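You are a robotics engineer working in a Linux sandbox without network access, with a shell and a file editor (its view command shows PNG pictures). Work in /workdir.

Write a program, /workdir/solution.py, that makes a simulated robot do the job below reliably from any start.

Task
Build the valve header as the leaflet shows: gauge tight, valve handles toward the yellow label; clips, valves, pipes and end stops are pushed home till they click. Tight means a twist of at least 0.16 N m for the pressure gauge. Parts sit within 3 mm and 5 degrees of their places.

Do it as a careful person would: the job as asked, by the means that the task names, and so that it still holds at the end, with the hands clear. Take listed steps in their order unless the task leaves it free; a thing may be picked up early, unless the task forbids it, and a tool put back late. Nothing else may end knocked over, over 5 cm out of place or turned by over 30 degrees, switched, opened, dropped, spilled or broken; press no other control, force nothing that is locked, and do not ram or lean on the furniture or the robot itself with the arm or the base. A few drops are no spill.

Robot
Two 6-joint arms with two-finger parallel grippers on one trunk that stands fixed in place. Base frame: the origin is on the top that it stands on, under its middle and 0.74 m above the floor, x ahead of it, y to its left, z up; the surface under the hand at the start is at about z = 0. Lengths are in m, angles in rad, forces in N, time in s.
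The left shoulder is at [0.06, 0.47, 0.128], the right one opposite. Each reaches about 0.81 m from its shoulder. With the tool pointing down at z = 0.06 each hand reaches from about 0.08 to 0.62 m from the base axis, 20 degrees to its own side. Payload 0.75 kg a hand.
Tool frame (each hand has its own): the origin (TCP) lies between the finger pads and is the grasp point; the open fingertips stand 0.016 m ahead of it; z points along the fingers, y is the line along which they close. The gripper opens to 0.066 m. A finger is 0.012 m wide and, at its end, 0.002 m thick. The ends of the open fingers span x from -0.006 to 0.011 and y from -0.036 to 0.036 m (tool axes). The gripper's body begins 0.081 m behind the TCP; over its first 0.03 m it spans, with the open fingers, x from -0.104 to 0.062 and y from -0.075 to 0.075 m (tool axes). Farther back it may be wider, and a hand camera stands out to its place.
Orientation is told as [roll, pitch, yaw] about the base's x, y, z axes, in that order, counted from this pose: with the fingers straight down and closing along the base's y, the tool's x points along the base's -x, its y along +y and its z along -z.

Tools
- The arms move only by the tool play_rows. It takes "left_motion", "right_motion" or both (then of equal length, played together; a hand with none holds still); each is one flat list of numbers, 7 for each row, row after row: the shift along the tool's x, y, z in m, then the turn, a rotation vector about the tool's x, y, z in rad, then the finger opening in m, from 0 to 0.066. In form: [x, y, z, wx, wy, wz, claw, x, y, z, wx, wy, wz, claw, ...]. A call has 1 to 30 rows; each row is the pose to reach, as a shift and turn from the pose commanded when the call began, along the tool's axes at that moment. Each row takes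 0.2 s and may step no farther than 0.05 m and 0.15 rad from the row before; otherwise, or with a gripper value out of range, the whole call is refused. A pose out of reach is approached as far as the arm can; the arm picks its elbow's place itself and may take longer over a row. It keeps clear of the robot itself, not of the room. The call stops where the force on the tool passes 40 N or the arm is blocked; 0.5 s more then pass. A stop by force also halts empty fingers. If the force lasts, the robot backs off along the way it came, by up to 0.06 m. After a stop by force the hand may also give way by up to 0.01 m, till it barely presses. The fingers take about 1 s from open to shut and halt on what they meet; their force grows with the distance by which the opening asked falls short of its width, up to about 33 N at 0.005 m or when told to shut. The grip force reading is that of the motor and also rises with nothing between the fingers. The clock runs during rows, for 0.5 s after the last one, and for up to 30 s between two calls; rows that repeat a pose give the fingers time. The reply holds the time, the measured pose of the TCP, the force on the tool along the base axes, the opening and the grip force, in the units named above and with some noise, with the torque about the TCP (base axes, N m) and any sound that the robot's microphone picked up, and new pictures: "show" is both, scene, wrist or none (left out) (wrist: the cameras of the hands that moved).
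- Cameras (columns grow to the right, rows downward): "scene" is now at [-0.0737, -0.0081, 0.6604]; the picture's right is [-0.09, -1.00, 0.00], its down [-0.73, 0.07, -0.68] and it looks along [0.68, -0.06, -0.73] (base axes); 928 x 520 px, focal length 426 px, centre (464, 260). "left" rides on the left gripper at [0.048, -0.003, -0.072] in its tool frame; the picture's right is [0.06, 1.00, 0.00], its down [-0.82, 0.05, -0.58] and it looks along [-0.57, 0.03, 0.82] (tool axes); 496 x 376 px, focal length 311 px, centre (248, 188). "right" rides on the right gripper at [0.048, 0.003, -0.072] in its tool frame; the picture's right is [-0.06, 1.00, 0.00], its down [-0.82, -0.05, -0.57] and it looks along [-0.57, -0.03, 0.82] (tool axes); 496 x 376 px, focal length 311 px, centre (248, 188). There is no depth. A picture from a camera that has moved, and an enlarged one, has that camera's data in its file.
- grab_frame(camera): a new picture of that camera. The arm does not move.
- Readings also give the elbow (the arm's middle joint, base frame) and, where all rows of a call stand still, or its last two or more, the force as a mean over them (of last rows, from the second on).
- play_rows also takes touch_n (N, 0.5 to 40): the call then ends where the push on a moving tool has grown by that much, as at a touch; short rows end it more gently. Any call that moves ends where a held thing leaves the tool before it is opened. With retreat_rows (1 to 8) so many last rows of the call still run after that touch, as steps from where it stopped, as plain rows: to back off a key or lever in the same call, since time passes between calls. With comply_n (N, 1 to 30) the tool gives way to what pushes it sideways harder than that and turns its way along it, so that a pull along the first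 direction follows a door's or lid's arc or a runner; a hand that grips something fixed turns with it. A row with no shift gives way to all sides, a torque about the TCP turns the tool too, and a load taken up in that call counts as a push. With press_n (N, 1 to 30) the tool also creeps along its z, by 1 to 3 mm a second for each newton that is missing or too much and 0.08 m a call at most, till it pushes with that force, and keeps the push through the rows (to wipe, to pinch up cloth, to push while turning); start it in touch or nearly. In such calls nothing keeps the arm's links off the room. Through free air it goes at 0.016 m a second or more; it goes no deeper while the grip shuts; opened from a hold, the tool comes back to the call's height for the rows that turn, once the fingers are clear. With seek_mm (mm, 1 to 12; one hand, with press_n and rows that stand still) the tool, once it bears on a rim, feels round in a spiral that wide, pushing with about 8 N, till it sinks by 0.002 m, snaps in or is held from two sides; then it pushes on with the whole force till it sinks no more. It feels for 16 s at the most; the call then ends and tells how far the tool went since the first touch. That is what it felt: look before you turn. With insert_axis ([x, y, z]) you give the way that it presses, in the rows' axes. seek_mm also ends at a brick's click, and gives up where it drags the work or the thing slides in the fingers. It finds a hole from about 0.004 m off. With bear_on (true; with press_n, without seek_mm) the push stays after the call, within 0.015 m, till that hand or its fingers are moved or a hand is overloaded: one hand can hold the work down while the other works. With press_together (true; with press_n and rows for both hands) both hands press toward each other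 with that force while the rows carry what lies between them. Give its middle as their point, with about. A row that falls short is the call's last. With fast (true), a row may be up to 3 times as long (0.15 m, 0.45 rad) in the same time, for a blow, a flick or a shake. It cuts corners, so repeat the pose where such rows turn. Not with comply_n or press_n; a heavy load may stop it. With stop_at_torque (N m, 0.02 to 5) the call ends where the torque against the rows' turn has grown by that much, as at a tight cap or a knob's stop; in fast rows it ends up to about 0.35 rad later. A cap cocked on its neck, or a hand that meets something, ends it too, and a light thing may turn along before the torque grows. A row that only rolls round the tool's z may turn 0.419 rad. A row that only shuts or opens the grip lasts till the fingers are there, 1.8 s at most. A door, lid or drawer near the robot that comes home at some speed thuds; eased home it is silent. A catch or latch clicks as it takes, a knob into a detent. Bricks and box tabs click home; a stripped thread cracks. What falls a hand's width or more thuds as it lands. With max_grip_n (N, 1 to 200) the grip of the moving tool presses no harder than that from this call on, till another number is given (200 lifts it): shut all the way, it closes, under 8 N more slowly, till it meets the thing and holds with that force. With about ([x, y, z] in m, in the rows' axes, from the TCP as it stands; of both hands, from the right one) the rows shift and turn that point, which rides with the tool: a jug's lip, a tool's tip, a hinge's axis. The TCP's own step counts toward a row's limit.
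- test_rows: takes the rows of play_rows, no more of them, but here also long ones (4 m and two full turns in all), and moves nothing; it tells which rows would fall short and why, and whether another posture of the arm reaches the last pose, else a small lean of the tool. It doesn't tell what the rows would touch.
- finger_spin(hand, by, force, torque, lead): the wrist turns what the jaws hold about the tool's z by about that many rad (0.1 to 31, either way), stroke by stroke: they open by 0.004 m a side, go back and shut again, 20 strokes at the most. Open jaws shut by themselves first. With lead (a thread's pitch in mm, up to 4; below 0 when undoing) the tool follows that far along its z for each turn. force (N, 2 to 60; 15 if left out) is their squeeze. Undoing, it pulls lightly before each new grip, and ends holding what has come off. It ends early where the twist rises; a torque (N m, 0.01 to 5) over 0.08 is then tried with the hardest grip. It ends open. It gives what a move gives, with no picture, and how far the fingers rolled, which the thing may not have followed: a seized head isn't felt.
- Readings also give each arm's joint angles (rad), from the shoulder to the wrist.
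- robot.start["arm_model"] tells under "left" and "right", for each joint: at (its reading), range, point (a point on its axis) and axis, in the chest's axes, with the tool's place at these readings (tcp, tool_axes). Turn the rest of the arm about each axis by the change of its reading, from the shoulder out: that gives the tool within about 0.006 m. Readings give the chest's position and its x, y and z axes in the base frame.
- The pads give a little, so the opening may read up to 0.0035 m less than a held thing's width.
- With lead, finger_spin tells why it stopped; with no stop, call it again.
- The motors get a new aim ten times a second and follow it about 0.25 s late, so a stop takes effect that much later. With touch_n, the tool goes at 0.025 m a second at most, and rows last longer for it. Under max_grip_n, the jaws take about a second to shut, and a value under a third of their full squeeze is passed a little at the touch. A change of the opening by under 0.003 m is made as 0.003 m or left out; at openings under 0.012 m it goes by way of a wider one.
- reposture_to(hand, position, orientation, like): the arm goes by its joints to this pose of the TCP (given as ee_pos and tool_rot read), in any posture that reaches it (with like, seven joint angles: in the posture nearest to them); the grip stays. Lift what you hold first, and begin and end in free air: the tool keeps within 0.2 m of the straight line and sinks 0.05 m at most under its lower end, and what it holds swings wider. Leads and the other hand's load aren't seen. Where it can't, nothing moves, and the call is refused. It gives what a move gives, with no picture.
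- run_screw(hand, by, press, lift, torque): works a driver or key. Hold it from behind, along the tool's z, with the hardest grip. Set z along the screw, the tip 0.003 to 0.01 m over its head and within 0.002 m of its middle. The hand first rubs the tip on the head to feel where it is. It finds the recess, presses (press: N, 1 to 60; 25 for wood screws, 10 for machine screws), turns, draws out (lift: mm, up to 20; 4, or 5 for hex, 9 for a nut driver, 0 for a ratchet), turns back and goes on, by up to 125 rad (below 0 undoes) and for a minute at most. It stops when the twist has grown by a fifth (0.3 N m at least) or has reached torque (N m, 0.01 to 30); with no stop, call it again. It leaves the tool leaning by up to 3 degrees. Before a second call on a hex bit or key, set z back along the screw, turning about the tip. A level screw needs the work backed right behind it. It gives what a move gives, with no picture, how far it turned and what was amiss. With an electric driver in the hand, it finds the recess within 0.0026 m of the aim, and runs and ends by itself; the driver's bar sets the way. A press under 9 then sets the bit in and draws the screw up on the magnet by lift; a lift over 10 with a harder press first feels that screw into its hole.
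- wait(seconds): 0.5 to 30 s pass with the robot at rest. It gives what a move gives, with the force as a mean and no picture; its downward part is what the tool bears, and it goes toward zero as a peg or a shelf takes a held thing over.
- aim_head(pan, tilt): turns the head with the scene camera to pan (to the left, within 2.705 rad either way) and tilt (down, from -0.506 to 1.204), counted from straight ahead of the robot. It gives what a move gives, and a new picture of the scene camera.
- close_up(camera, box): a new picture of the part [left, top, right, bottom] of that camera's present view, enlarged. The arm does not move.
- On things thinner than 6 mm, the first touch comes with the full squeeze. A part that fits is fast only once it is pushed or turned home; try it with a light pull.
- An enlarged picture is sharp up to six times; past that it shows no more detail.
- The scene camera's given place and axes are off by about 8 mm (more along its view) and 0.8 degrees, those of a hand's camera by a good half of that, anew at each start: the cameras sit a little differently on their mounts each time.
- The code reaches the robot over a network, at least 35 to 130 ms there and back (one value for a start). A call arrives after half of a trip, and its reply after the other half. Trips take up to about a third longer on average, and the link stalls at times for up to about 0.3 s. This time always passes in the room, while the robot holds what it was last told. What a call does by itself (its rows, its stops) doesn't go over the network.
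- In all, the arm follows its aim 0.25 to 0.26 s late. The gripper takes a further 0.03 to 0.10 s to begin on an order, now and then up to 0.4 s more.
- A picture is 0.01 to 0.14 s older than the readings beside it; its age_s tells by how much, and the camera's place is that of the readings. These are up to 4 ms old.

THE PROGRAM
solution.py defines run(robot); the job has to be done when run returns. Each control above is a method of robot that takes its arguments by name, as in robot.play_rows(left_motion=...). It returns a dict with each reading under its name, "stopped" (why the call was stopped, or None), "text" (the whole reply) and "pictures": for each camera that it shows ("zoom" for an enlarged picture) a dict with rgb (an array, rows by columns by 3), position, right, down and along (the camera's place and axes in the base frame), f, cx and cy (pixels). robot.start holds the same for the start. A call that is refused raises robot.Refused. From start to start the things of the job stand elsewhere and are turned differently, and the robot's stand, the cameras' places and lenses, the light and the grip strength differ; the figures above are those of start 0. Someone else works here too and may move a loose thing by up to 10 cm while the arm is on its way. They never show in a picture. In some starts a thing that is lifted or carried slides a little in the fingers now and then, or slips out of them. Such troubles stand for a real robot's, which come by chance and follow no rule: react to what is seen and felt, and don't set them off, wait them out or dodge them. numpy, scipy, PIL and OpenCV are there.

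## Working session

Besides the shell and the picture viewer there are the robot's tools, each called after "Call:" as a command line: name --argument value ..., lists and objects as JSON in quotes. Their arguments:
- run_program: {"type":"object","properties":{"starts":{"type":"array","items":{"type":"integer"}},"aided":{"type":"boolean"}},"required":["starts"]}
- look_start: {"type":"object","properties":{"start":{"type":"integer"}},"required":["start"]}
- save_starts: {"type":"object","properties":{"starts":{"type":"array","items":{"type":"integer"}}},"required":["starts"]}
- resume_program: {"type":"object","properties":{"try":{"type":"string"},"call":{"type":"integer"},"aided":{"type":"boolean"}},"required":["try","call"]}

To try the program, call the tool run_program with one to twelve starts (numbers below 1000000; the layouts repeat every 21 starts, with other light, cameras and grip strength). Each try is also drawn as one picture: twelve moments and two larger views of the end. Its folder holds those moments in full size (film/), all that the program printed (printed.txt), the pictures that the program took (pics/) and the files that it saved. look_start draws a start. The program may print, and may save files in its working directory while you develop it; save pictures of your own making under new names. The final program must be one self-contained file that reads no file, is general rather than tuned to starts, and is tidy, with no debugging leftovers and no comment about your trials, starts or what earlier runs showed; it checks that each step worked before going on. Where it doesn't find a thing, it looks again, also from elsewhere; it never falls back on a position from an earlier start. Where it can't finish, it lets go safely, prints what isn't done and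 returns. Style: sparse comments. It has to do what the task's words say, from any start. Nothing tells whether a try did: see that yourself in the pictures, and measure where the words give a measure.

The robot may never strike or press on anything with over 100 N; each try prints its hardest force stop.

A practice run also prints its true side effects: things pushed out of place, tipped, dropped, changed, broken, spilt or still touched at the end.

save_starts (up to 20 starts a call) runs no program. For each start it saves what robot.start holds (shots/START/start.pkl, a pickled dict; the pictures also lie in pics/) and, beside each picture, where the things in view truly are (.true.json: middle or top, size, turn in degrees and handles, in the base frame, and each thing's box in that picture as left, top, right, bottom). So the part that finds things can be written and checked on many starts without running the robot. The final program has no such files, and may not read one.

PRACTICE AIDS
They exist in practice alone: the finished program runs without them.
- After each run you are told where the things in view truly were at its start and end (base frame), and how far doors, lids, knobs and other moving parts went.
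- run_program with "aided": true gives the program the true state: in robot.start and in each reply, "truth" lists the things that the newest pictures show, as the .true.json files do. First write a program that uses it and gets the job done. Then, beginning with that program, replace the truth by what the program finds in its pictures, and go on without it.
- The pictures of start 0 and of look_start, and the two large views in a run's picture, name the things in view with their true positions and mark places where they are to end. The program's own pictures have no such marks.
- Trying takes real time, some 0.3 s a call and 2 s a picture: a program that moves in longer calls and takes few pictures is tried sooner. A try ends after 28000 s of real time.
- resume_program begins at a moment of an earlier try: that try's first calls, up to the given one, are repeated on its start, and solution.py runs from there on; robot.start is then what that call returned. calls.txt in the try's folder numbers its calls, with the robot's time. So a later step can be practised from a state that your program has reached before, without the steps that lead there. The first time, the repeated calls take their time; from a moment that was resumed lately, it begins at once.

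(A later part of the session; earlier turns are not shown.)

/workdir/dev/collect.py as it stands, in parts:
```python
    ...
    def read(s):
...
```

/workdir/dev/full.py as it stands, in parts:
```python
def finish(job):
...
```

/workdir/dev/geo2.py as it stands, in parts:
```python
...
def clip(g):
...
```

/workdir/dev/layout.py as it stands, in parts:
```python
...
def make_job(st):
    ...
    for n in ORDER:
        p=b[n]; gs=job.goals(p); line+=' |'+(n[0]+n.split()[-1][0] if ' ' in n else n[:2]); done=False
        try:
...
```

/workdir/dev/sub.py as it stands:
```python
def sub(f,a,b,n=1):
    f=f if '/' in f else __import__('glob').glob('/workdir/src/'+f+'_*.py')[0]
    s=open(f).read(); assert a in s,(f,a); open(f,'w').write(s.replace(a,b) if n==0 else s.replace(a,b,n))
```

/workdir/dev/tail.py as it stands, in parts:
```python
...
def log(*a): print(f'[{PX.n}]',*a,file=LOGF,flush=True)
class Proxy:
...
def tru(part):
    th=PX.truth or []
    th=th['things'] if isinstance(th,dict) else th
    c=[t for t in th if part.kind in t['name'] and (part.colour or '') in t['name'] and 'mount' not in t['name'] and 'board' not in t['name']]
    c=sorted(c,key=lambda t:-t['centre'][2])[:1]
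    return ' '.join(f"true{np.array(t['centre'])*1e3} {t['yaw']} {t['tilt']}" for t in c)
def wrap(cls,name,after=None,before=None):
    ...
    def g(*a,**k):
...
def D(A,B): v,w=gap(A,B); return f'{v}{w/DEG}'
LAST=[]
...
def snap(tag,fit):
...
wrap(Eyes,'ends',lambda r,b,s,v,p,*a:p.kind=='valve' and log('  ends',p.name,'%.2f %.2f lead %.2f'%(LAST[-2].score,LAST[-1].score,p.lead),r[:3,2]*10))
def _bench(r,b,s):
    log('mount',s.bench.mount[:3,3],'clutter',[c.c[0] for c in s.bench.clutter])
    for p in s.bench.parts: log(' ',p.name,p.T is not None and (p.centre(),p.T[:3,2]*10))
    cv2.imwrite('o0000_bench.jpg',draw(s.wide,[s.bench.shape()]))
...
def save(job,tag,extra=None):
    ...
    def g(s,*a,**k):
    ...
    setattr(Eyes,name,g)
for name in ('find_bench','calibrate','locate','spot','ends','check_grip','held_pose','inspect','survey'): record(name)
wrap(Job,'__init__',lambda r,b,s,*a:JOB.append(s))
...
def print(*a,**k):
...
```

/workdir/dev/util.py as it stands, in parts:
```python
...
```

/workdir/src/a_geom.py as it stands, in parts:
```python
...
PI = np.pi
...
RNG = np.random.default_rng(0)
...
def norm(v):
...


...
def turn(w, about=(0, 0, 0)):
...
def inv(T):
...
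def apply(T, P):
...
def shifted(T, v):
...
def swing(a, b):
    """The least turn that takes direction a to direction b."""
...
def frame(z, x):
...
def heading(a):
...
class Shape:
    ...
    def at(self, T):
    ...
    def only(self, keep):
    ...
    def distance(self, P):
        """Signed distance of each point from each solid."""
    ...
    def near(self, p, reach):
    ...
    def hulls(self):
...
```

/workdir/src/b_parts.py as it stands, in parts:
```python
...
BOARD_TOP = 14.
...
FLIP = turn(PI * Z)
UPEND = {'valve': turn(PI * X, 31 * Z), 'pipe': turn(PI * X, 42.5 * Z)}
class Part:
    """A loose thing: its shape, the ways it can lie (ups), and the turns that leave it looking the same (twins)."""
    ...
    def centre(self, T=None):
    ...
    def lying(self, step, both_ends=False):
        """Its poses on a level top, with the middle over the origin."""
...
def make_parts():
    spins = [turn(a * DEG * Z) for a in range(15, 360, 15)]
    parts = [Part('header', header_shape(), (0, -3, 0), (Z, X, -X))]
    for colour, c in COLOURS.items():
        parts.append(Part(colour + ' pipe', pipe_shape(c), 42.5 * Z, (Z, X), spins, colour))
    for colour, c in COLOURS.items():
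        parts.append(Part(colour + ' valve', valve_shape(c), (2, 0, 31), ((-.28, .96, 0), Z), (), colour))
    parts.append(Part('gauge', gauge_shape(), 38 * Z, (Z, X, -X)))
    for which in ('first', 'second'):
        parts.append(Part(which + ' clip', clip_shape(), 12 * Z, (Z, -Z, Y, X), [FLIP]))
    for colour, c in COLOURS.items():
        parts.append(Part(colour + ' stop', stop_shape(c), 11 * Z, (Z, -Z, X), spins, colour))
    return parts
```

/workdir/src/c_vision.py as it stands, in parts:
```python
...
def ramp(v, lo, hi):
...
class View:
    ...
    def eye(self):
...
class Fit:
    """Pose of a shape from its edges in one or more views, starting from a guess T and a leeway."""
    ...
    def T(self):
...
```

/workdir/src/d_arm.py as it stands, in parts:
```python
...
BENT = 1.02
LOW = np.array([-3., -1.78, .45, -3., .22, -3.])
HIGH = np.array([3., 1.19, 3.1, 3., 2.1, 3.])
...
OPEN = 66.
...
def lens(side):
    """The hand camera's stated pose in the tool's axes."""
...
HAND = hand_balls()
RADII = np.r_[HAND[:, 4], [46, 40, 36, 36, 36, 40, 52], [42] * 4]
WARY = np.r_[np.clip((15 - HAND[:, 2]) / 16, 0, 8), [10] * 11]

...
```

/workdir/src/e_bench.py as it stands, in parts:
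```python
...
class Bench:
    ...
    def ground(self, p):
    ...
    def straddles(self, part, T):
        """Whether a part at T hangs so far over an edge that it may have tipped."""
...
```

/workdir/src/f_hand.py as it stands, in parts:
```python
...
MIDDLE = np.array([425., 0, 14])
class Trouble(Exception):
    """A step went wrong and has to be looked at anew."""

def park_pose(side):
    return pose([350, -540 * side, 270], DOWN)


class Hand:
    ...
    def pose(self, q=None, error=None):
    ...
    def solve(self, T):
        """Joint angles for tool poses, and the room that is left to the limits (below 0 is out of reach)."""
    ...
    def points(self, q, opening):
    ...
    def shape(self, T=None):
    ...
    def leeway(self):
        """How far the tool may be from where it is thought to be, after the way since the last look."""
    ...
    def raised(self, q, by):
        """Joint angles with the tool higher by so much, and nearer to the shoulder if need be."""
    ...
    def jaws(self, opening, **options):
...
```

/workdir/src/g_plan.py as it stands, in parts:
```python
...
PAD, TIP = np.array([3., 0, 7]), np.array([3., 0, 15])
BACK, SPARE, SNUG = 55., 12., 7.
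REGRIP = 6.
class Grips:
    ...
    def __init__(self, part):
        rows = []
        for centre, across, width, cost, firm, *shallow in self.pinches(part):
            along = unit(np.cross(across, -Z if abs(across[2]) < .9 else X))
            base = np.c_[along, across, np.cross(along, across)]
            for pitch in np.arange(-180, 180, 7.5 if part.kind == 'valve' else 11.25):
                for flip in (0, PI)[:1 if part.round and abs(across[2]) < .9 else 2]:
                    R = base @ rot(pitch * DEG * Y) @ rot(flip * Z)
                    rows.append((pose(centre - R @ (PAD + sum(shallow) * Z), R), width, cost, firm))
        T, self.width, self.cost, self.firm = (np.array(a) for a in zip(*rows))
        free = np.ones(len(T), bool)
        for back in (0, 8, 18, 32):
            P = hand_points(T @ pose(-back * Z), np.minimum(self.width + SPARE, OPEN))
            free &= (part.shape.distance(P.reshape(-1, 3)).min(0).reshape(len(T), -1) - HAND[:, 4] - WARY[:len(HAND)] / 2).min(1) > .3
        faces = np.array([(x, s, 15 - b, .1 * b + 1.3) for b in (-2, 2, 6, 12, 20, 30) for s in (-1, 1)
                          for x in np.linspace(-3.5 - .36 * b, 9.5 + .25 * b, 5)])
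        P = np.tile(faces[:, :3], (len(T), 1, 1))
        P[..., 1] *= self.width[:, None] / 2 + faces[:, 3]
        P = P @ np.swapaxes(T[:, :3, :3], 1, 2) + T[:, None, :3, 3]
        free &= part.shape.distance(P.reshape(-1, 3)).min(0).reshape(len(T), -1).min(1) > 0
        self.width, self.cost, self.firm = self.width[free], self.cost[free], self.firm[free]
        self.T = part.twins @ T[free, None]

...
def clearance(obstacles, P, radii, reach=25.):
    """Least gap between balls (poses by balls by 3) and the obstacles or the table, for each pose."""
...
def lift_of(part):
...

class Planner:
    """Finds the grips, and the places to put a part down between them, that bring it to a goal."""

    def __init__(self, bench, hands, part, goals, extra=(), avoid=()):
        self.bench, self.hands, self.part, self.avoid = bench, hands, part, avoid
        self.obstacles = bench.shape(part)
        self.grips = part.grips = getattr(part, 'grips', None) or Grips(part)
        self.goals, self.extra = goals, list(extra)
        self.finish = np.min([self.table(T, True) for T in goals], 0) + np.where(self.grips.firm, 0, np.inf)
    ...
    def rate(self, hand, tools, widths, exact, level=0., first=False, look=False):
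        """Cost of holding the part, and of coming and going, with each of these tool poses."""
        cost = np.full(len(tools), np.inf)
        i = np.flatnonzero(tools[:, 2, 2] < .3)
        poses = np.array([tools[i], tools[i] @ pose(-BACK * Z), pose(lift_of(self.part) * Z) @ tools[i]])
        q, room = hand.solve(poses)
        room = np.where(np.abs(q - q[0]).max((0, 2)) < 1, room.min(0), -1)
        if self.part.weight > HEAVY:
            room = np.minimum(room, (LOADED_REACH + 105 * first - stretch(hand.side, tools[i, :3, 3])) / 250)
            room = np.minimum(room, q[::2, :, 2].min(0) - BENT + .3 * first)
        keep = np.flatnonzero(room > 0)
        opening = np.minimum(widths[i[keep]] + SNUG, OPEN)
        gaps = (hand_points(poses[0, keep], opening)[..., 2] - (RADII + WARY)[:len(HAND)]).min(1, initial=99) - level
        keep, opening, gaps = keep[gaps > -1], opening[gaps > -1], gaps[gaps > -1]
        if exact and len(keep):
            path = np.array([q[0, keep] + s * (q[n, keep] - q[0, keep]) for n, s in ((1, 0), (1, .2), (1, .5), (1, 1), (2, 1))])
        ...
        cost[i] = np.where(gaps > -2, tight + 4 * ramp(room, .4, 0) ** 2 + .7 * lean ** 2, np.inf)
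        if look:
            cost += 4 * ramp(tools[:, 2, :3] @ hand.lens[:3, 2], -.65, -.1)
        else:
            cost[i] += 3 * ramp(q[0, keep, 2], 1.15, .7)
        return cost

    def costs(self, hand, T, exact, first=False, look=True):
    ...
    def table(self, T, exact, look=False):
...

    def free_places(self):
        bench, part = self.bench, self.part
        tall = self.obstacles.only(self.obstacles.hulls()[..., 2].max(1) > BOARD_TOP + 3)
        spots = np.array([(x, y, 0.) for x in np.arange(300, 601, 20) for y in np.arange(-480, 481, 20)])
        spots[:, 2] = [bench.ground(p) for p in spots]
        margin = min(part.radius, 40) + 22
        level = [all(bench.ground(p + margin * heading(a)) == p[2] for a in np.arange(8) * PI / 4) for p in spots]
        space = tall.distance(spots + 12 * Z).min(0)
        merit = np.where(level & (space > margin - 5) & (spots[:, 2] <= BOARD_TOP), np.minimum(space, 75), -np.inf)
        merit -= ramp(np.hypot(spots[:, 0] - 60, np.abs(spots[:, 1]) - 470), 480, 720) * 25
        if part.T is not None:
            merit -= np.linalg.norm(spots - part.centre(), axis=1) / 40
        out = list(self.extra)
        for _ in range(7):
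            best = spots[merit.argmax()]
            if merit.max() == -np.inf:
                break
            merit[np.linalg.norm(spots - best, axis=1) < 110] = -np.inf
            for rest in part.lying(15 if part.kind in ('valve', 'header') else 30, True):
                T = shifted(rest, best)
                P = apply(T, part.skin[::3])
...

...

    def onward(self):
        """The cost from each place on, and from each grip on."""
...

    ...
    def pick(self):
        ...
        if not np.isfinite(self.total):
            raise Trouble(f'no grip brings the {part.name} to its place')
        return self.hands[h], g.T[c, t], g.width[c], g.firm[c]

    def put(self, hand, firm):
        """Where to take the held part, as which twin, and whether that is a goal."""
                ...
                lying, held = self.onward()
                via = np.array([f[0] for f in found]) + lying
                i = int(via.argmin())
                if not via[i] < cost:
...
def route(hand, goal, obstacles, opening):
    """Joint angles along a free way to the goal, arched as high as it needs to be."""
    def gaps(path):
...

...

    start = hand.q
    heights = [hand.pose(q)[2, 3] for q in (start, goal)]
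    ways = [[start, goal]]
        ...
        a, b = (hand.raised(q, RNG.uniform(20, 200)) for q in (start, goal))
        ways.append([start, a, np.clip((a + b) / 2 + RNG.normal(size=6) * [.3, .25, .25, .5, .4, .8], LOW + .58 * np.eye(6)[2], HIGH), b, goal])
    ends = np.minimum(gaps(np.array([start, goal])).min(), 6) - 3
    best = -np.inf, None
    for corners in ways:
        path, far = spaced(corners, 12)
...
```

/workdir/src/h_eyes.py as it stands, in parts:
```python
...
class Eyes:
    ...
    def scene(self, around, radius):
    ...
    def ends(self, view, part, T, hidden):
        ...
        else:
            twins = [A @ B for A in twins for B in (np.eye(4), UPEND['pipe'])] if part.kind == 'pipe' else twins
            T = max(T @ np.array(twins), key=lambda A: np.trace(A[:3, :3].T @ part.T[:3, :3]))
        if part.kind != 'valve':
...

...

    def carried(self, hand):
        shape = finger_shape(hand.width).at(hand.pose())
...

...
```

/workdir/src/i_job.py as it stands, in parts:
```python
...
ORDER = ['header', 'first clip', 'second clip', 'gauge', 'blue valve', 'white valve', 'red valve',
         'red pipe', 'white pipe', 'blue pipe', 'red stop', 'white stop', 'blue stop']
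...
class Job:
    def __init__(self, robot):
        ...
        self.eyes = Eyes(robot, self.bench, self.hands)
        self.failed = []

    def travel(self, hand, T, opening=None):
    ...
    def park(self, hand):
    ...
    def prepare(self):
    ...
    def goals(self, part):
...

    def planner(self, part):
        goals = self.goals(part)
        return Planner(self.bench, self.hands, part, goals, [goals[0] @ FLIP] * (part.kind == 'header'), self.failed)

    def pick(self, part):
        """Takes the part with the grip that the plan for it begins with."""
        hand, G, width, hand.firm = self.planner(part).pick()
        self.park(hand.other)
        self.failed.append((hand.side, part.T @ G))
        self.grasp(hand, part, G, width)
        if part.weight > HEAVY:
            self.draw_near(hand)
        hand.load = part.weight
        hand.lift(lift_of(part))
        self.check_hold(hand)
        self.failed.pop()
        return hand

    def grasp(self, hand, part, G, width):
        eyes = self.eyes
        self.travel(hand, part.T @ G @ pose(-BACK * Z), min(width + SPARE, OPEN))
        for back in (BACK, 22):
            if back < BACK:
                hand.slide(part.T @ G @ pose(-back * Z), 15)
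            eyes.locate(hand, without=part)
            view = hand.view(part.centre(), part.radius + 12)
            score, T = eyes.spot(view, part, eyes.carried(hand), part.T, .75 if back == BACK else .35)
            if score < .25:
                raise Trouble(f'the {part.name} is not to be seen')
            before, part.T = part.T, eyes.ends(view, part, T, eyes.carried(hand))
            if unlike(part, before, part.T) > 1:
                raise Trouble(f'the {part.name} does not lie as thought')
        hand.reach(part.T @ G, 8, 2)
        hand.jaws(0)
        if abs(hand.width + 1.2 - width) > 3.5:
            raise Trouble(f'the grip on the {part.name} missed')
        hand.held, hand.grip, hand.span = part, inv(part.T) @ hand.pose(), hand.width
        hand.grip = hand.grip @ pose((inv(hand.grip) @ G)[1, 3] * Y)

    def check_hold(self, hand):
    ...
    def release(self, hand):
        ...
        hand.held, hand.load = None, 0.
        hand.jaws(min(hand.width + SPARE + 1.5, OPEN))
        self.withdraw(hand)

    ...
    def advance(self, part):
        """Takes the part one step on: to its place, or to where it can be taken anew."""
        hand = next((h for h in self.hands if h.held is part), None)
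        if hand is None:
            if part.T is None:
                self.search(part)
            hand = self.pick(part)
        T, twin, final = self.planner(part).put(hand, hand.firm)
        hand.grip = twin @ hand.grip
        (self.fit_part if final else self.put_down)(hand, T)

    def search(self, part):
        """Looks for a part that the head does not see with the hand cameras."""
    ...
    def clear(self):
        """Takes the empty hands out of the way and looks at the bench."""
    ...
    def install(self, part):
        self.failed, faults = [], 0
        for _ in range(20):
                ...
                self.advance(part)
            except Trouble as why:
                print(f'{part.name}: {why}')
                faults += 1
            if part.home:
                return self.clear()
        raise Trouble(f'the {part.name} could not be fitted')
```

View /workdir/view/a.png

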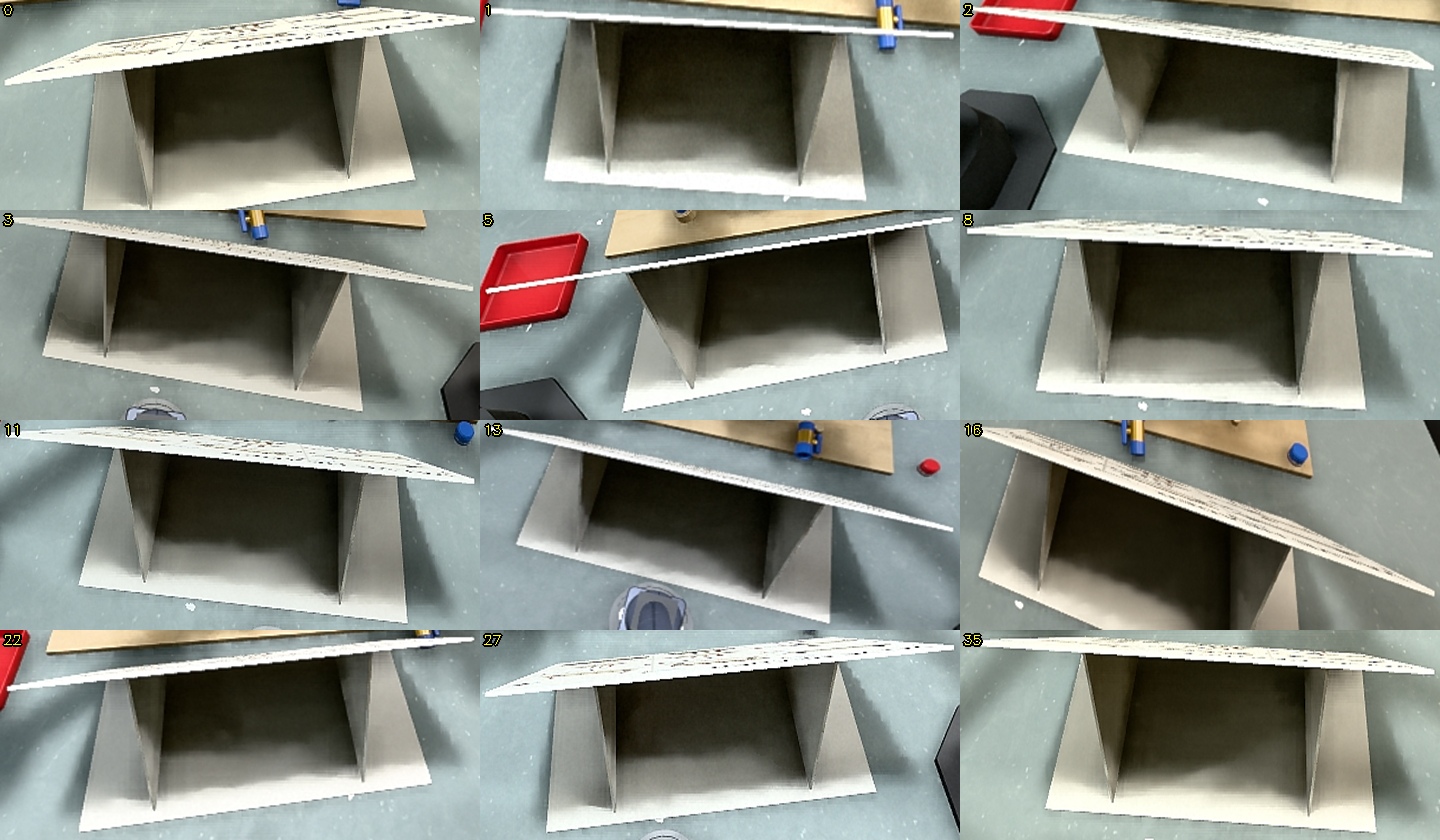

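```bash
cd /workdir; cat > /tmp/e1.py <<'E'
exec(open('dev/sub.py').read())
# pipes may go in either end first
sub('b',"42.5 * Z, (Z, X), spins, colour))","42.5 * Z, (Z, X), spins, colour))")
# arm: allow a straighter elbow, at a cost
sub('d',"LOW = np.array([-3., -1.78, .45,","LOW = np.array([-3., -1.78, .26,")
sub('g',"""        if look:
            cost += 4 * ramp(tools[:, 2, :3] @ hand.lens[:3, 2], -.65, -.1)
        else:
            cost[i] += 3 * ramp(q[0, keep, 2], 1.15, .7)
""","""        cost[i] += 4 * ramp(q[0, keep, 2], .85, .35) ** 2
        if look:
            cost += 4 * ramp(tools[:, 2, :3] @ hand.lens[:3, 2], -.65, -.1)
        else:
            cost[i] += 3 * ramp(q[0, keep, 2], 1.15, .7)
""")
sub('g',"LOW + .58 * np.eye(6)[2]","LOW + .77 * np.eye(6)[2]")
sub('g',"7.5 if part.kind == 'valve' else 11.25","7.5 if part.kind == 'valve' else 5.625 if part.round else 11.25")
E
python3 /tmp/e1.py; cat > /tmp/t1.py <<'E'
import sys; sys.argv=['x']
__name__='t'
exec(open('/workdir/dev/layout.py').read())
job=make_job(2); b=job.bench
for n in ORDER[:7]:
    p=b[n]; p.T=job.goals(p)[0]; p.home=True
p=b['red pipe']; pl=job.planner(p); g=pl.grips
first=np.array([pl.costs(h,p.T,True,True) for h in job.hands]).min(2)
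print(p.centre(), pl.goals[0][:3,3])
for c in range(len(g.width)):
    if np.isfinite(first[:,c]).any() or np.isfinite(pl.finish[:,c]).any():
        print(c, np.degrees(np.arccos(-g.T[c,0,2,2])).round(), g.T[c,0,:3,3].round(), g.T[c,0,2,0].round(2), first[:,c], pl.finish[:,c])
for n in ORDER[7:10]:
    p=b[n]; p.T=job.goals(p)[0]; p.home=True
p=b['red stop']; pl=job.planner(p); g=pl.grips
first=np.array([pl.costs(h,p.T,True,True) for h in job.hands]).min(2)
for c in range(len(g.width)):
    if np.isfinite(first[:,c]).any():
        print(c, np.degrees(np.arccos(-g.T[c,0,2,2])).round(), g.T[c,0,:3,3].round(), g.T[c,0,2,0].round(2), first[:,c], pl.finish[:,c])
E
time python3 /tmp/t1.py
```

```text
[520. 285.  57.] [425.  -28.  117.5]
13 107.0 [-8.  0. 56.] -0.96 [inf inf] [ inf 2.44]
14 101.0 [-7.  0. 57.] -0.98 [inf inf] [ inf 2.19]
15 96.0 [-7.  0. 57.] -1.0 [inf inf] [ inf 1.95]
16 90.0 [-7.  0. 58.] -1.0 [inf inf] [ inf 1.73]
17 84.0 [-7.  0. 59.] -1.0 [inf inf] [ inf 1.52]
18 79.0 [-6.  0. 59.] -0.98 [5.32  inf] [ inf 1.32]
19 73.0 [-6.  0. 60.] -0.96 [5.14  inf] [ inf 1.14]
20 68.0 [-5.  0. 60.] -0.92 [4.97  inf] [ inf 0.97]
21 62.0 [-5.  0. 61.] -0.88 [4.82  inf] [ inf 0.82]
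22 56.0 [-4.  0. 61.] -0.83 [4.67  inf] [ inf 0.67]
23 51.0 [-4.  0. 62.] -0.77 [4.55  inf] [ inf 0.55]
24 45.0 [-3.  0. 62.] -0.71 [3.91  inf] [ inf 0.43]
25 39.0 [-2.  0. 62.] -0.63 [3.11  inf] [ inf 0.33]
26 34.0 [-1.  0. 62.] -0.56 [2.35  inf] [ inf 0.24]
27 28.0 [-1.  0. 63.] -0.47 [1.62  inf] [ inf 0.17]
28 23.0 [ 0.  0. 63.] -0.38 [0.94  inf] [ inf 0.72]
29 17.0 [ 1.  0. 63.] -0.29 [0.31  inf] [ inf 1.85]
30 11.0 [ 2.  0. 62.] -0.2 [0.03  inf] [inf inf]
31 6.0 [ 2.  0. 62.] -0.1 [0.01  inf] [inf inf]
32 0.0 [ 3.  0. 62.] 0.0 [ 0. inf] [inf inf]
33 6.0 [ 4.  0. 62.] 0.1 [0.01  inf] [inf inf]
34 11.0 [ 4.  0. 61.] 0.2 [0.03  inf] [ inf 5.26]
35 17.0 [ 5.  0. 61.] 0.29 [0.06  inf] [ inf 1.95]
36 23.0 [ 5.  0. 60.] 0.38 [0.11  inf] [ inf 0.82]
37 28.0 [ 6.  0. 60.] 0.47 [0.17  inf] [ inf 0.17]
38 34.0 [ 6.  0. 59.] 0.56 [0.24  inf] [ inf 0.24]
39 39.0 [ 7.  0. 59.] 0.63 [0.33  inf] [ inf 0.33]
40 45.0 [ 7.  0. 58.] 0.71 [0.43  inf] [ inf 0.43]
41 51.0 [ 7.  0. 57.] 0.77 [0.55  inf] [ inf 0.55]
42 56.0 [ 7.  0. 56.] 0.83 [0.67  inf] [ inf 0.67]
43 62.0 [ 8.  0. 56.] 0.88 [3.34  inf] [ inf 0.82]
44 68.0 [ 8.  0. 55.] 0.92 [inf inf] [ inf 0.97]
45 73.0 [ 8.  0. 54.] 0.96 [inf inf] [ inf 1.14]
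46 79.0 [ 7.  0. 53.] 0.98 [inf inf] [ inf 1.32]
47 84.0 [ 7.  0. 53.] 1.0 [inf inf] [ inf 1.52]
48 90.0 [ 7.  0. 52.] 1.0 [inf inf] [ inf 1.73]
49 96.0 [ 7.  0. 51.] 1.0 [inf inf] [ inf 1.95]
50 101.0 [ 6.  0. 51.] 0.98 [inf inf] [ inf 9.07]
77 107.0 [-8.  0. 71.] -0.96 [inf inf] [ inf 2.44]
78 101.0 [-7.  0. 72.] -0.98 [inf inf] [ inf 2.19]
79 96.0 [-7.  0. 72.] -1.0 [inf inf] [ inf 1.95]
80 90.0 [-7.  0. 73.] -1.0 [5.98  inf] [ inf 1.73]
81 84.0 [-7.  0. 74.] -1.0 [5.52  inf] [ inf 1.52]
82 79.0 [-6.  0. 74.] -0.98 [5.32  inf] [ inf 1.32]
83 73.0 [-6.  0. 75.] -0.96 [5.14  inf] [ inf 1.14]
84 68.0 [-5.  0. 75.] -0.92 [4.97  inf] [ inf 0.97]
85 62.0 [-5.  0. 76.] -0.88 [4.82  inf] [ inf 0.82]
86 56.0 [-4.  0. 76.] -0.83 [4.67  inf] [ inf 0.67]
87 51.0 [-4.  0. 77.] -0.77 [4.55  inf] [ inf 0.55]
88 45.0 [-3.  0. 77.] -0.71 [3.91  inf] [ inf 0.43]
89 39.0 [-2.  0. 77.] -0.63 [3.11  inf] [ inf 0.33]
90 34.0 [-1.  0. 77.] -0.56 [2.35  inf] [ inf 0.24]
91 28.0 [-1.  0. 78.] -0.47 [1.62  inf] [ inf 0.17]
92 23.0 [ 0.  0. 78.] -0.38 [0.94  inf] [ inf 1.08]
93 17.0 [ 1.  0. 78.] -0.29 [0.31  inf] [ inf 2.32]
94 11.0 [ 2.  0. 77.] -0.2 [0.03  inf] [inf inf]
95 6.0 [ 2.  0. 77.] -0.1 [0.01  inf] [inf inf]
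96 0.0 [ 3.  0. 77.] 0.0 [ 0. inf] [inf inf]
97 6.0 [ 4.  0. 77.] 0.1 [0.01  inf] [inf inf]
98 11.0 [ 4.  0. 76.] 0.2 [0.03  inf] [inf inf]
99 17.0 [ 5.  0. 76.] 0.29 [0.06  inf] [ inf 2.44]
100 23.0 [ 5.  0. 75.] 0.38 [0.11  inf] [inf 1.2]
101 28.0 [ 6.  0. 75.] 0.47 [0.17  inf] [ inf 0.26]
102 34.0 [ 6.  0. 74.] 0.56 [0.24  inf] [ inf 0.24]
103 39.0 [ 7.  0. 74.] 0.63 [0.33  inf] [ inf 0.33]
104 45.0 [ 7.  0. 73.] 0.71 [0.43  inf] [ inf 0.43]
105 51.0 [ 7.  0. 72.] 0.77 [0.55  inf] [ inf 0.55]
106 56.0 [ 7.  0. 71.] 0.83 [0.67  inf] [ inf 0.67]
107 62.0 [ 8.  0. 71.] 0.88 [0.82  inf] [ inf 0.82]
108 68.0 [ 8.  0. 70.] 0.92 [5.22  inf] [ inf 0.97]
109 73.0 [ 8.  0. 69.] 0.96 [inf inf] [ inf 1.14]
110 79.0 [ 7.  0. 68.] 0.98 [inf inf] [ inf 1.32]
111 84.0 [ 7.  0. 68.] 1.0 [inf inf] [ inf 1.52]
112 90.0 [ 7.  0. 67.] 1.0 [inf inf] [ inf 1.73]
113 96.0 [ 7.  0. 66.] 1.0 [inf inf] [ inf 1.95]
114 101.0 [ 6.  0. 66.] 0.98 [inf inf] [ inf 2.19]
279 51.0 [-7.  0. 25.] -0.77 [ inf 10.9] [inf inf]
real	0m10.042s
user	0m10.103s
sys	0m0.188s
```

```bash
cd /workdir; cat > /tmp/e2.py <<'E'
exec(open('dev/sub.py').read())
sub('b',"42.5 * Z, (Z, X), spins, colour))","42.5 * Z, (Z, X), spins + upended, colour))")
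sub('b',"    parts = [Part('header'","    upended = [UPEND['pipe'] @ A for A in [np.eye(4)] + spins]\n    parts = [Part('header'")
sub('h',"""            twins = [A @ B for A in twins for B in (np.eye(4), UPEND['pipe'])] if part.kind == 'pipe' else twins
""","")
# upper arm: flat and wide
sub('d',"RADII = np.r_[HAND[:, 4], [46, 40, 36, 36, 36, 40, 52], [42] * 4]\nWARY = np.r_[np.clip((15 - HAND[:, 2]) / 16, 0, 8), [10] * 11]",
        "RADII = np.r_[HAND[:, 4], [46, 40, 36, 36, 36, 40, 52], [42] * 4]\nWARY = np.r_[np.clip((15 - HAND[:, 2]) / 16, 0, 8), [10] * 11]")
sub('f','''def park_pose''','''class Blocked(Trouble):
    """No grip on a part leads to its place."""


def park_pose''')
s=open('src/g_plan.py').read()
a=s.index("    def free_places(self):"); b=s.index("    def onward(self):")
s=s[:a]+'''    def free_places(self):
        part, out = self.part, list(self.extra)
        tall = self.obstacles.only(self.obstacles.hulls()[..., 2].max(1) > BOARD_TOP + 3)
        for spot in free_spots(self.bench, part):
            for rest in part.lying(15 if part.kind in ('valve', 'header') else 30, True):
                T = shifted(rest, spot)
                stays = rest[2, 2] > .9 or part.kind != 'header'
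                if stays and tall.distance(apply(T, part.skin[::3])).min() > 8 and not self.bench.straddles(part, T):
                    out.append(T)
        return out

    def survey_places(self):
        if self.places is None:
            self.places = self.free_places()
            self.exact = np.zeros(len(self.places), bool)
            self.tables = np.array([self.table(T, False) for T in self.places]).reshape(-1, *self.finish.shape)
            upright = np.array([abs(T[2, 2]) > .9 for T in self.places], bool)
            self.toll = REGRIP + 3 * (self.part.round & ~upright) + 1.5 * (upright & (self.part.radius > 30))

'''+s[b:]
s=s.replace('''class Planner:''','''def free_spots(bench, part):
    """Level spots with room for a part, the best first."""
    tall = bench.shape(part)
    tall = tall.only(tall.hulls()[..., 2].max(1) > BOARD_TOP + 3)
    spots = np.array([(x, y, 0.) for x in np.arange(300, 601, 20) for y in np.arange(-480, 481, 20)])
    spots[:, 2] = [bench.ground(p) for p in spots]
    margin = min(part.radius, 40) + 22
    level = [all(bench.ground(p + margin * heading(a)) == p[2] for a in np.arange(8) * PI / 4) for p in spots]
    space = tall.distance(spots + 12 * Z).min(0)
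    merit = np.where(level & (space > margin - 5) & (spots[:, 2] <= BOARD_TOP), np.minimum(space, 75), -np.inf)
    merit -= ramp(np.hypot(spots[:, 0] - 60, np.abs(spots[:, 1]) - 470), 480, 720) * 25
    if part.T is not None:
        merit -= np.linalg.norm(spots - part.centre(), axis=1) / 40
    out = []
    while len(out) < 7 and merit.max() > -np.inf:
        out.append(spots[merit.argmax()])
        merit[np.linalg.norm(spots - out[-1], axis=1) < 110] = -np.inf
    return out


class Planner:''')
s=s.replace("raise Trouble(f'no grip brings","raise Blocked(f'no grip brings")
s=s.replace("via = np.array([f[0] for f in found]) + lying\n","via = np.array([f[0] for f in found]) + np.minimum(lying, 80)\n")
open('src/g_plan.py','w').write(s)

sub('i',"""    def planner(self, part):
        goals = self.goals(part)
        return Planner(self.bench, self.hands, part, goals, [goals[0] @ FLIP] * (part.kind == 'header'), self.failed)

    def pick(self, part):
        \"\"\"Takes the part with the grip that the plan for it begins with.\"\"\"
        hand, G, width, hand.firm = self.planner(part).pick()
""","""    def planner(self, part):
        \"\"\"The plan for the part that is being fitted; any other is only set aside.\"\"\"
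        if part is self.current:
            goals = self.goals(part)
        else:
            foot = np.r_[part.centre()[:2], apply(part.T, part.skin)[:, 2].min()]
            goals = [shifted(part.T, spot - foot) for spot in free_spots(self.bench, part) if norm(spot - foot) > 70]
        return Planner(self.bench, self.hands, part, goals, [goals[0] @ FLIP] * (part.kind == 'header'), self.failed)

    def in_the_way(self, part):
        \"\"\"The loose neighbour without which the part could be taken.\"\"\"
        loose = [p for p in self.bench.parts if p is not part and not p.home and p.T is not None]
        for other in sorted(loose, key=lambda p: norm(p.centre() - part.centre()) - p.radius)[:3]:
            T, other.T = other.T, None
            try:
                self.planner(part).pick()
                return other
            except Blocked:
                pass
            finally:
                other.T = T
        raise Trouble(f'the {part.name} cannot be taken as it lies')

    def opening(self, hand, tool, width, part):
        \"\"\"How wide the fingers can open round a part without touching its neighbours.\"\"\"
        q = hand.solve(np.array([tool @ pose(-back * Z) for back in (0, 10, 25)]))[0]
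        others = self.bench.shape(part)
        choices = np.minimum(width + np.linspace(SPARE, SNUG, 3), OPEN)
        return max(choices, key=lambda w: clearance(others, hand.points(q, w), RADII + WARY, 1).min() + w / 6)

    def pick(self, part):
        \"\"\"Takes the part with the grip that the plan for it begins with.\"\"\"
        hand, G, width, hand.firm = self.planner(part).pick()
""")
sub('i',"self.travel(hand, part.T @ G @ pose(-BACK * Z), min(width + SPARE, OPEN))","self.travel(hand, part.T @ G @ pose(-BACK * Z), self.opening(hand, part.T @ G, width, part))")
sub('i',"""        if abs(hand.width + 1.2 - width) > 3.5:
            raise Trouble(f'the grip on the {part.name} missed')
        hand.held, hand.grip, hand.span = part, inv(part.T) @ hand.pose(), hand.width
        hand.grip = hand.grip @ pose((inv(hand.grip) @ G)[1, 3] * Y)
""","""        skew = part.kind == 'clip' and abs(G[1, 1]) > .7
        if not (20 if skew else width) - 3.5 < hand.width + 1.2 < width + 3.5:
            raise Trouble(f'the grip on the {part.name} missed')
        hand.held, hand.grip, hand.span = part, inv(part.T) @ hand.pose(), hand.width
        hand.grip = hand.grip @ pose((inv(hand.grip) @ G)[1, 3] * Y)
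        if skew and hand.width < 23:
            hand.grip = turn(swing(hand.grip[:3, 1], G[1, 1] * Y), apply(hand.grip, PAD)) @ hand.grip
""")
sub('i',"hand.jaws(min(hand.width + SPARE + 1.5, OPEN))","hand.jaws(self.opening(hand, hand.pose(), hand.width + 1.5, part))")
sub('i',"""        hand = next((h for h in self.hands if h.held is part), None)
        if hand is None:
            if part.T is None:
                self.search(part)
            hand = self.pick(part)
        T, twin, final = self.planner(part).put(hand, hand.firm)
        hand.grip = twin @ hand.grip
        (self.fit_part if final else self.put_down)(hand, T)
""","""        hand = next((h for h in self.hands if h.held is not None), None)
        if hand is None:
            if part.T is None:
                self.search(part)
            try:
                hand = self.pick(part)
            except Blocked:
                hand = self.pick(self.in_the_way(part))
        T, twin, final = self.planner(hand.held).put(hand, hand.firm)
        hand.grip = twin @ hand.grip
        (self.fit_part if final and hand.held is part else self.put_down)(hand, T)
""")
sub('i',"        self.failed = []\n","        self.current, self.failed = None, []\n")
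sub('i',"self.failed, faults = [], 0","self.current, self.failed, faults = part, [], 0")
sub('i',"except Trouble as why:","except (Trouble, self.robot.Refused, np.linalg.LinAlgError) as why:")
sub('i',"""            if part.home:
                return self.clear()
""","""            if part.home:
                self.clear()
                return self.eyes.seated(part)
""")
sub('h',"    def carried(self, hand):",'''    def seated(self, part):
        """Whether the head sees a part sit where it was put; the header is taken as it lies in its saddles."""
        spot, arms = part.centre(), self.arms()
        view = self.scene(spot, part.radius + 30)
        around = self.bench.shape(part).near(spot, part.radius + 60)
        sight = Fit([view], around, np.eye(4), leeway(1.5, .1), arms + part.shape.at(part.T), spot, tries=250)
        view.T = inv(sight.T) @ view.T
        S = leeway([.4, 1.5, 2], [1, .5, .1]) if part.kind == 'header' else leeway([.5, .5, 3], [1, 1, 3])
        fit = Fit([view], part.shape, part.T, S, arms + around, part.middle, tries=300)
        if part.kind == 'header' and fit.score > .3:
            part.T = shifted(part.T, np.clip(fit.T[1, 3] - part.T[1, 3], -2.5, 2.5) * Y)
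        return fit

    def carried(self, hand):''')
sub('dev/layout.py',"p=b[n]; gs","p=job.current=b[n]; gs")
sub('dev/tail.py',"def _bench(","""wrap(Eyes,'seated',lambda r,b,s,p:(log('NOTE seated',p.name,'%.2f %.2f'%(LAST[-2].score,r.score),D(b,r.T),tru(p)),snap('seat',r)),lambda s,p:p.T)
def _bench(""")
sub('dev/tail.py',"'inspect','survey')","'inspect','survey','seated')")
sub('dev/tail.py',"""    c=sorted(c,key=lambda t:-t['centre'][2])[:1]""","""    c=sorted(c,key=lambda t:-t['centre'][2] if not(part.home) else norm(np.array(t['centre'])*1e3-part.centre()))[:1]""")
E
python3 /tmp/e2.py; cat > dev/full.py <<'E'
def finish(job):
    for name in ORDER:
        part=job.bench[name]
        if not part.home:
            job.install(part); save(job,name)
def leaflet(job):
    c=job.bench.clutter[0].c[0]; h=job.hands[int(c[1]<0)]
    try:
        job.travel(h,pose([390,c[1]-40*h.side,250],frame([-.25,0,-1],X)),OPEN); cv2.imwrite('leaflet.png',h.view().raw[...,::-1])
    except Trouble as e: log('leaflet',e)
    job.park(h)
def main(robot):
    job=Job(robot); job.prepare(); leaflet(job); save(job,'prep'); finish(job)
E
(python3 dev/layout.py 2 3 > /tmp/l1 2>&1 &) ; python3 dev/layout.py 9 10 14; cat /tmp/l1; cat > /tmp/t2.py <<'E'
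import sys; sys.argv=['x']
__name__='t'
exec(open('/workdir/dev/layout.py').read())
for st in range(21):
    job=make_job(st); c=job.bench.clutter[1].c[0]; h=job.hands[int(c[1]<0)]
    q,room=h.solve(pose([390,c[1]-40*h.side,250],frame([-.25,0,-1],X))); print(st,c.round(),q,room.round(2))
E
python3 /tmp/t2.py
```

```text
9 my50 |he 4:l16/45/1.6 |fc 0:l45/0/1.4 |sc 12:r45/56/1.7 |ga 6:l50 FAIL(no free w)[573. 301.  26.] |bv 11:r62>r37/53/1.3 |wv 5:r24/75/1.7 |rv 9:r37>r37/68/1.8 |rp 1:l16/39/1.2 |wp 0:l16/28/1.2 |bp 0:l16/17/1.2 |rs 10:r24/45/1.3 |ws 1:l24/34/1.2 |bs 4:r24/39/0.7 70s
10 my50 |he 20:l16>l25/23/1.3 |fc 8:l20>l45/0/1.4 |sc 0:r45/11/1.2 |ga 9:l50>l50/60/1.7 |bv 7:r37>r37/53/1.3 |wv 3:r37/60/1.6 |rv 2:r37/68/1.8 |rp 1:l16/39/1.2 |wp 0:l16/28/1.2 |bp 0:l16/17/1.2 |rs 1:r24/34/1.2 |ws 1:l24/34/1.2 |bs 4:r24/68/1.0 68s
14 my50 |he 5:l16/45/1.7 |fc 16:l30>l45/0/1.4 |sc 0:r45/11/1.2 |ga 8:l50>l50/45/1.8 |bv 5:r24/75/1.5 |wv 4:r37/60/1.6 |rv 11:r62>r37/68/1.8 |rp 1:l16/39/1.2 |wp 0:l16/28/1.2 |bp 0:l16/17/1.2 |rs 1:r24/34/1.2 |ws 1:l24/34/1.2 |bs 4:r24/39/0.7 64s
2 my50 |he 10:r16/45/1.5 |fc 3:l45/23/1.7 |sc 1:r45/23/1.4 |ga 2:l50/56/1.9 |bv 5:r24/75/1.5 |wv 11:r62>r37/53/1.5 |rv 0:r37/23/1.2 |rp FAIL(no grip b)[520. 285.  57.] |wp 1:l16/45/1.5 |bp 0:l16/28/1.4 |rs 21:r24>r24/34/1.2 |ws 3:l24/39/1.4 |bs 4:r24/39/0.7 71s
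3 my-50 |he 14:r16>r25/23/1.3 |fc 1:l45/0/1.0 |sc 0:r45/0/1.4 |ga 16:l50>l50/56/1.5 |bv 12:r62>r37/53/1.7 |wv 2:r37/60/1.9 |rv 4:r24/83/2.1 |rp 2:l16/56/1.0 |wp 1:l16/51/1.2 |bp 1:l16/39/1.2 |rs 0:r24/11/1.2 |ws 4:l24/39/0.8 |bs 12:r24>r24/51/1.4 73s
0 [187. -21. 136.] [ 0.82  0.86  0.2   0.23  2.24 -2.19] -0.48
1 [218.  -8. 136.] [ 0.84  0.86  0.2   0.23  2.23 -2.17] -0.56
2 [205. 145. 136.] [ 0.64  0.44  0.9   0.16  2.   -2.44] 0.1
3 [195. -59. 136.] [ 0.78  0.84  0.2   0.22  2.27 -2.24] -0.28
4 [186. 144. 136.] [ 0.65  0.44  0.89  0.16  2.   -2.44] 0.1
5 [222. 120. 136.] [ 0.69  0.52  0.76  0.17  2.05 -2.39] 0.05
6 [185. -66. 136.] [ 0.77  0.83  0.2   0.22  2.28 -2.24] -0.25
7 [209.  29. 136.] [ 0.81  0.85  0.2   0.23  2.25 -2.2 ] -0.44
8 [191.  31. 136.] [ 0.81  0.85  0.2   0.23  2.25 -2.2 ] -0.43
9 [194.   9. 136.] [ 0.84  0.86  0.2   0.23  2.23 -2.17] -0.56
10 [192.  51. 136.] [ 0.79  0.84  0.2   0.23  2.27 -2.22] -0.32
11 [191.  40. 136.] [ 0.8   0.85  0.2   0.23  2.26 -2.21] -0.38
12 [206. -24. 136.] [ 0.82  0.86  0.2   0.23  2.24 -2.19] -0.47
13 [179.  -7. 136.] [ 0.84  0.87  0.2   0.23  2.23 -2.17] -0.57
14 [198.  17. 136.] [ 0.83  0.86  0.2   0.23  2.24 -2.18] -0.51
15 [212.  15. 136.] [ 0.83  0.86  0.2   0.23  2.24 -2.18] -0.52
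16 [187. -49. 136.] [ 0.79  0.84  0.2   0.23  2.26 -2.22] -0.34
17 [200. -55. 136.] [ 0.78  0.84  0.2   0.22  2.27 -2.23] -0.3
18 [197.  73. 136.] [ 0.76  0.83  0.2   0.22  2.28 -2.25] -0.21
19 [200. 104. 136.] [ 0.71  0.59  0.64  0.18  2.09 -2.35] 0.01
20 [186.  98. 136.] [ 0.72  0.62  0.59  0.19  2.11 -2.34] -0.01
```

```bash
cd /workdir; cat > /tmp/t1.py <<'E'
import sys; sys.argv=['x']
__name__='t'
exec(open('/workdir/dev/layout.py').read())
job=make_job(2); b=job.bench
for n in ORDER[:7]:
    p=job.current=b[n]; p.T=job.goals(p)[0]; p.home=True
p=job.current=b['red pipe']; pl=job.planner(p); g=pl.grips
pl.survey_places()
print(np.array(free_spots(b,p)))
for T,t in zip(pl.places,pl.tables):
    if T[2,2]>.9: print(T[:3,3],t.min(1),pl.table(T,True).min(1))
job=make_job(9); b=job.bench
for n in ORDER[:3]:
    p=job.current=b[n]; p.T=job.goals(p)[0]; p.home=True
p=job.current=b['gauge']; pl=job.planner(p); h,G,w,firm=pl.pick()
h.grip,h.width,h.held=G,w,p; h.q=h.solve(shifted(p.T@G,Z*lift_of(p)))[0]
T,twin,done=pl.put(h,firm); G=h.grip=twin@G
q=h.solve(shifted(T@G,Z*lift_of(p)))[0]
print(h.name,h.q,q,done,T[:3,3],b.clutter[1].c[0])
for x in np.linspace(h.q,q,8):
    P=h.points(x[None],w); d=b.shape(p).distance(P[0]).min(0)-RADII-WARY; print(x,d.min(),d.argmin(),len(HAND))
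E
time python3 /tmp/t1.py
```

```text
[[ 540.  480.    0.]
 [ 560.  200.   14.]
 [ 520. -380.    0.]
 [ 320. -360.    0.]
 [ 420. -440.    0.]
 [ 300. -480.    0.]
 [ 420.  480.    0.]]
[540. 480.   0.] [ 0. inf] [ 0. inf]
[560. 200.  14.] [0.06  inf] [0.06  inf]
[ 520. -380.    0.] [inf  0.] [inf  0.]
[ 320. -360.    0.] [inf  0.] [inf  0.]
[ 420. -440.    0.] [inf  0.] [inf  0.]
[ 300. -480.    0.] [inf  0.] [inf  0.]
[420. 480.   0.] [ 0. inf] [ 0. inf]
left [0.1  0.9  0.83 0.56 1.59 1.23] [ 0.89  0.1   2.21 -2.25  0.51 -2.84] True [425.  136.3  76. ] [193.7    8.67 135.74]
[0.1  0.9  0.83 0.56 1.59 1.23] 23.6076608017815 0 83
[0.22 0.79 1.03 0.16 1.44 0.65] -3.0768011537821662 30 83
[ 0.33  0.67  1.23 -0.24  1.29  0.07] -10.844885274487288 67 83
[ 0.44  0.56  1.42 -0.64  1.13 -0.51] -10.10904799754428 27 83
[ 0.56  0.45  1.62 -1.05  0.98 -1.1 ] 9.235658137797486 79 83
[ 0.67  0.33  1.81 -1.45  0.82 -1.68] -5.1543215741751425 79 83
[ 0.78  0.22  2.01 -1.85  0.67 -2.26] 29.730752675219897 66 83
[ 0.89  0.1   2.21 -2.25  0.51 -2.84] 34.533493341022336 50 83
real	0m12.434s
user	0m12.390s
sys	0m0.248s
```

```bash
cd /workdir; cat > /tmp/e3.py <<'E'
exec(open('dev/sub.py').read())
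sub('g','''    out = []
    while len(out) < 7 and merit.max() > -np.inf:
        out.append(spots[merit.argmax()])
        merit[np.linalg.norm(spots - out[-1], axis=1) < 110] = -np.inf
    return out
''','''    zone = np.digitize(spots[:, 1], [-330, -170, -50, 50, 170, 330]) + 7 * ((spots[:, 0] < MIDDLE[0]) & (np.abs(spots[:, 1]) < 330))
    best = [np.where(zone == z, merit, -np.inf) for z in np.unique(zone)]
    return [spots[m.argmax()] for m in best if m.max() > -np.inf]
''')
sub('g','"""Level spots with room for a part, the best first."""','"""A level spot with room for a part in each zone of the table."""')
s=open('src/g_plan.py').read()
a=s.index("    start = hand.q\n    heights"); b=s.index("    ends = np.minimum(gaps(")
s=s[:a]+'''    def ways():
        yield [start, goal]
        heights = [hand.pose(q)[2, 3] for q in (start, goal)]
        for top in np.arange(min(heights) + 30, 380, 35):
            a, b = (hand.raised(q, max(top - z, 15)) for q, z in zip((start, goal), heights))
            yield [start, a, b, goal]
            yield [start, a, (a + b) / 2 - [0, .25, 0, 0, 0, 0], b, goal]
        for n in range(200):
            if n > 40 and best[0] > -3:
                return
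            a, b = (hand.raised(q, RNG.uniform(20, 200)) for q in (start, goal))
            via = [a + s * (b - a) + RNG.normal(size=6) * [.2, .2, .2, .3, .3, .5] - [0, .2, 0, 0, 0, 0]
                   for s in ((.5,), (.15, .85))[n % 2]]
            yield [start, a, *np.clip(via, LOW + [0, 0, .77, 0, 0, 0], HIGH), b, goal]

    start = hand.q
'''+s[b:]
s=s.replace("for corners in ways:","for corners in ways():")
open('src/g_plan.py','w').write(s)
E
python3 /tmp/e3.py; cat >> /tmp/t1.py <<'E'
for by in (20,50,100,150): print(h.raised(q,by),h.raised(h.q,by))
t=time.time(); print(route(h,q,b.shape(p),w)[::4],time.time()-t)
E
time python3 /tmp/t1.py
```

```text
[[ 520. -380.    0.]
 [ 580. -220.   14.]
 [ 560. -100.   14.]
 [ 580.   40.   14.]
 [ 560.  160.   14.]
 [ 560.  200.   14.]
 [ 540.  480.    0.]]
[ 520. -380.    0.] [inf  0.] [inf  0.]
[ 580. -220.   14.] [ inf 0.06] [ inf 0.06]
[ 560. -100.   14.] [3.88 0.17] [ inf 0.17]
[580.  40.  14.] [0.56 1.94] [2.67 3.11]
[560. 160.  14.] [0.11  inf] [0.11  inf]
[560. 200.  14.] [0.06  inf] [0.06  inf]
[540. 480.   0.] [ 0. inf] [ 0. inf]
left [0.1  0.9  0.83 0.56 1.59 1.23] [ 0.89  0.1   2.21 -2.25  0.51 -2.84] True [425.  136.3  76. ] [193.7    8.67 135.74]
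[0.1  0.9  0.83 0.56 1.59 1.23] 23.6076608017815 0 83
[0.22 0.79 1.03 0.16 1.44 0.65] -3.0768011537821662 30 83
[ 0.33  0.67  1.23 -0.24  1.29  0.07] -10.844885274487288 67 83
[ 0.44  0.56  1.42 -0.64  1.13 -0.51] -10.10904799754428 27 83
[ 0.56  0.45  1.62 -1.05  0.98 -1.1 ] 9.235658137797486 79 83
[ 0.67  0.33  1.81 -1.45  0.82 -1.68] -5.1543215741751425 79 83
[ 0.78  0.22  2.01 -1.85  0.67 -2.26] 29.730752675219897 66 83
[ 0.89  0.1   2.21 -2.25  0.51 -2.84] 34.533493341022336 50 83
[ 0.89  0.06  2.18 -2.14  0.47 -2.96] [0.1  0.89 0.8  0.56 1.64 1.26]
[ 0.89  0.    2.21 -2.25  0.51 -2.84] [0.1  0.79 0.88 0.56 1.65 1.26]
[ 0.89 -0.1   2.21 -2.25  0.51 -2.84] [0.09 0.7  0.88 0.57 1.74 1.31]
[ 0.89 -0.2   2.21 -2.25  0.51 -2.84] [0.09 0.64 0.82 0.58 1.84 1.37]
[[ 0.1   0.9   0.82  0.56  1.61  1.24]
 [ 0.13  0.79  0.87  0.41  1.55  1.06]
 [ 0.21  0.54  1.1  -0.02  1.27  0.49]
 [ 0.28  0.29  1.31 -0.43  1.   -0.05]
 [ 0.36  0.01  1.56 -0.89  0.7  -0.66]
 [ 0.52 -0.13  1.79 -1.36  0.59 -1.39]
 [ 0.74 -0.23  2.04 -1.89  0.54 -2.26]
 [ 0.89 -0.27  2.21 -2.25  0.51 -2.84]
 [ 0.89 -0.02  2.21 -2.25  0.51 -2.84]
 [ 0.89  0.1   2.21 -2.25  0.51 -2.84]] 7.221468925476074
real	0m20.515s
user	0m20.540s
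sys	0m0.176s
```

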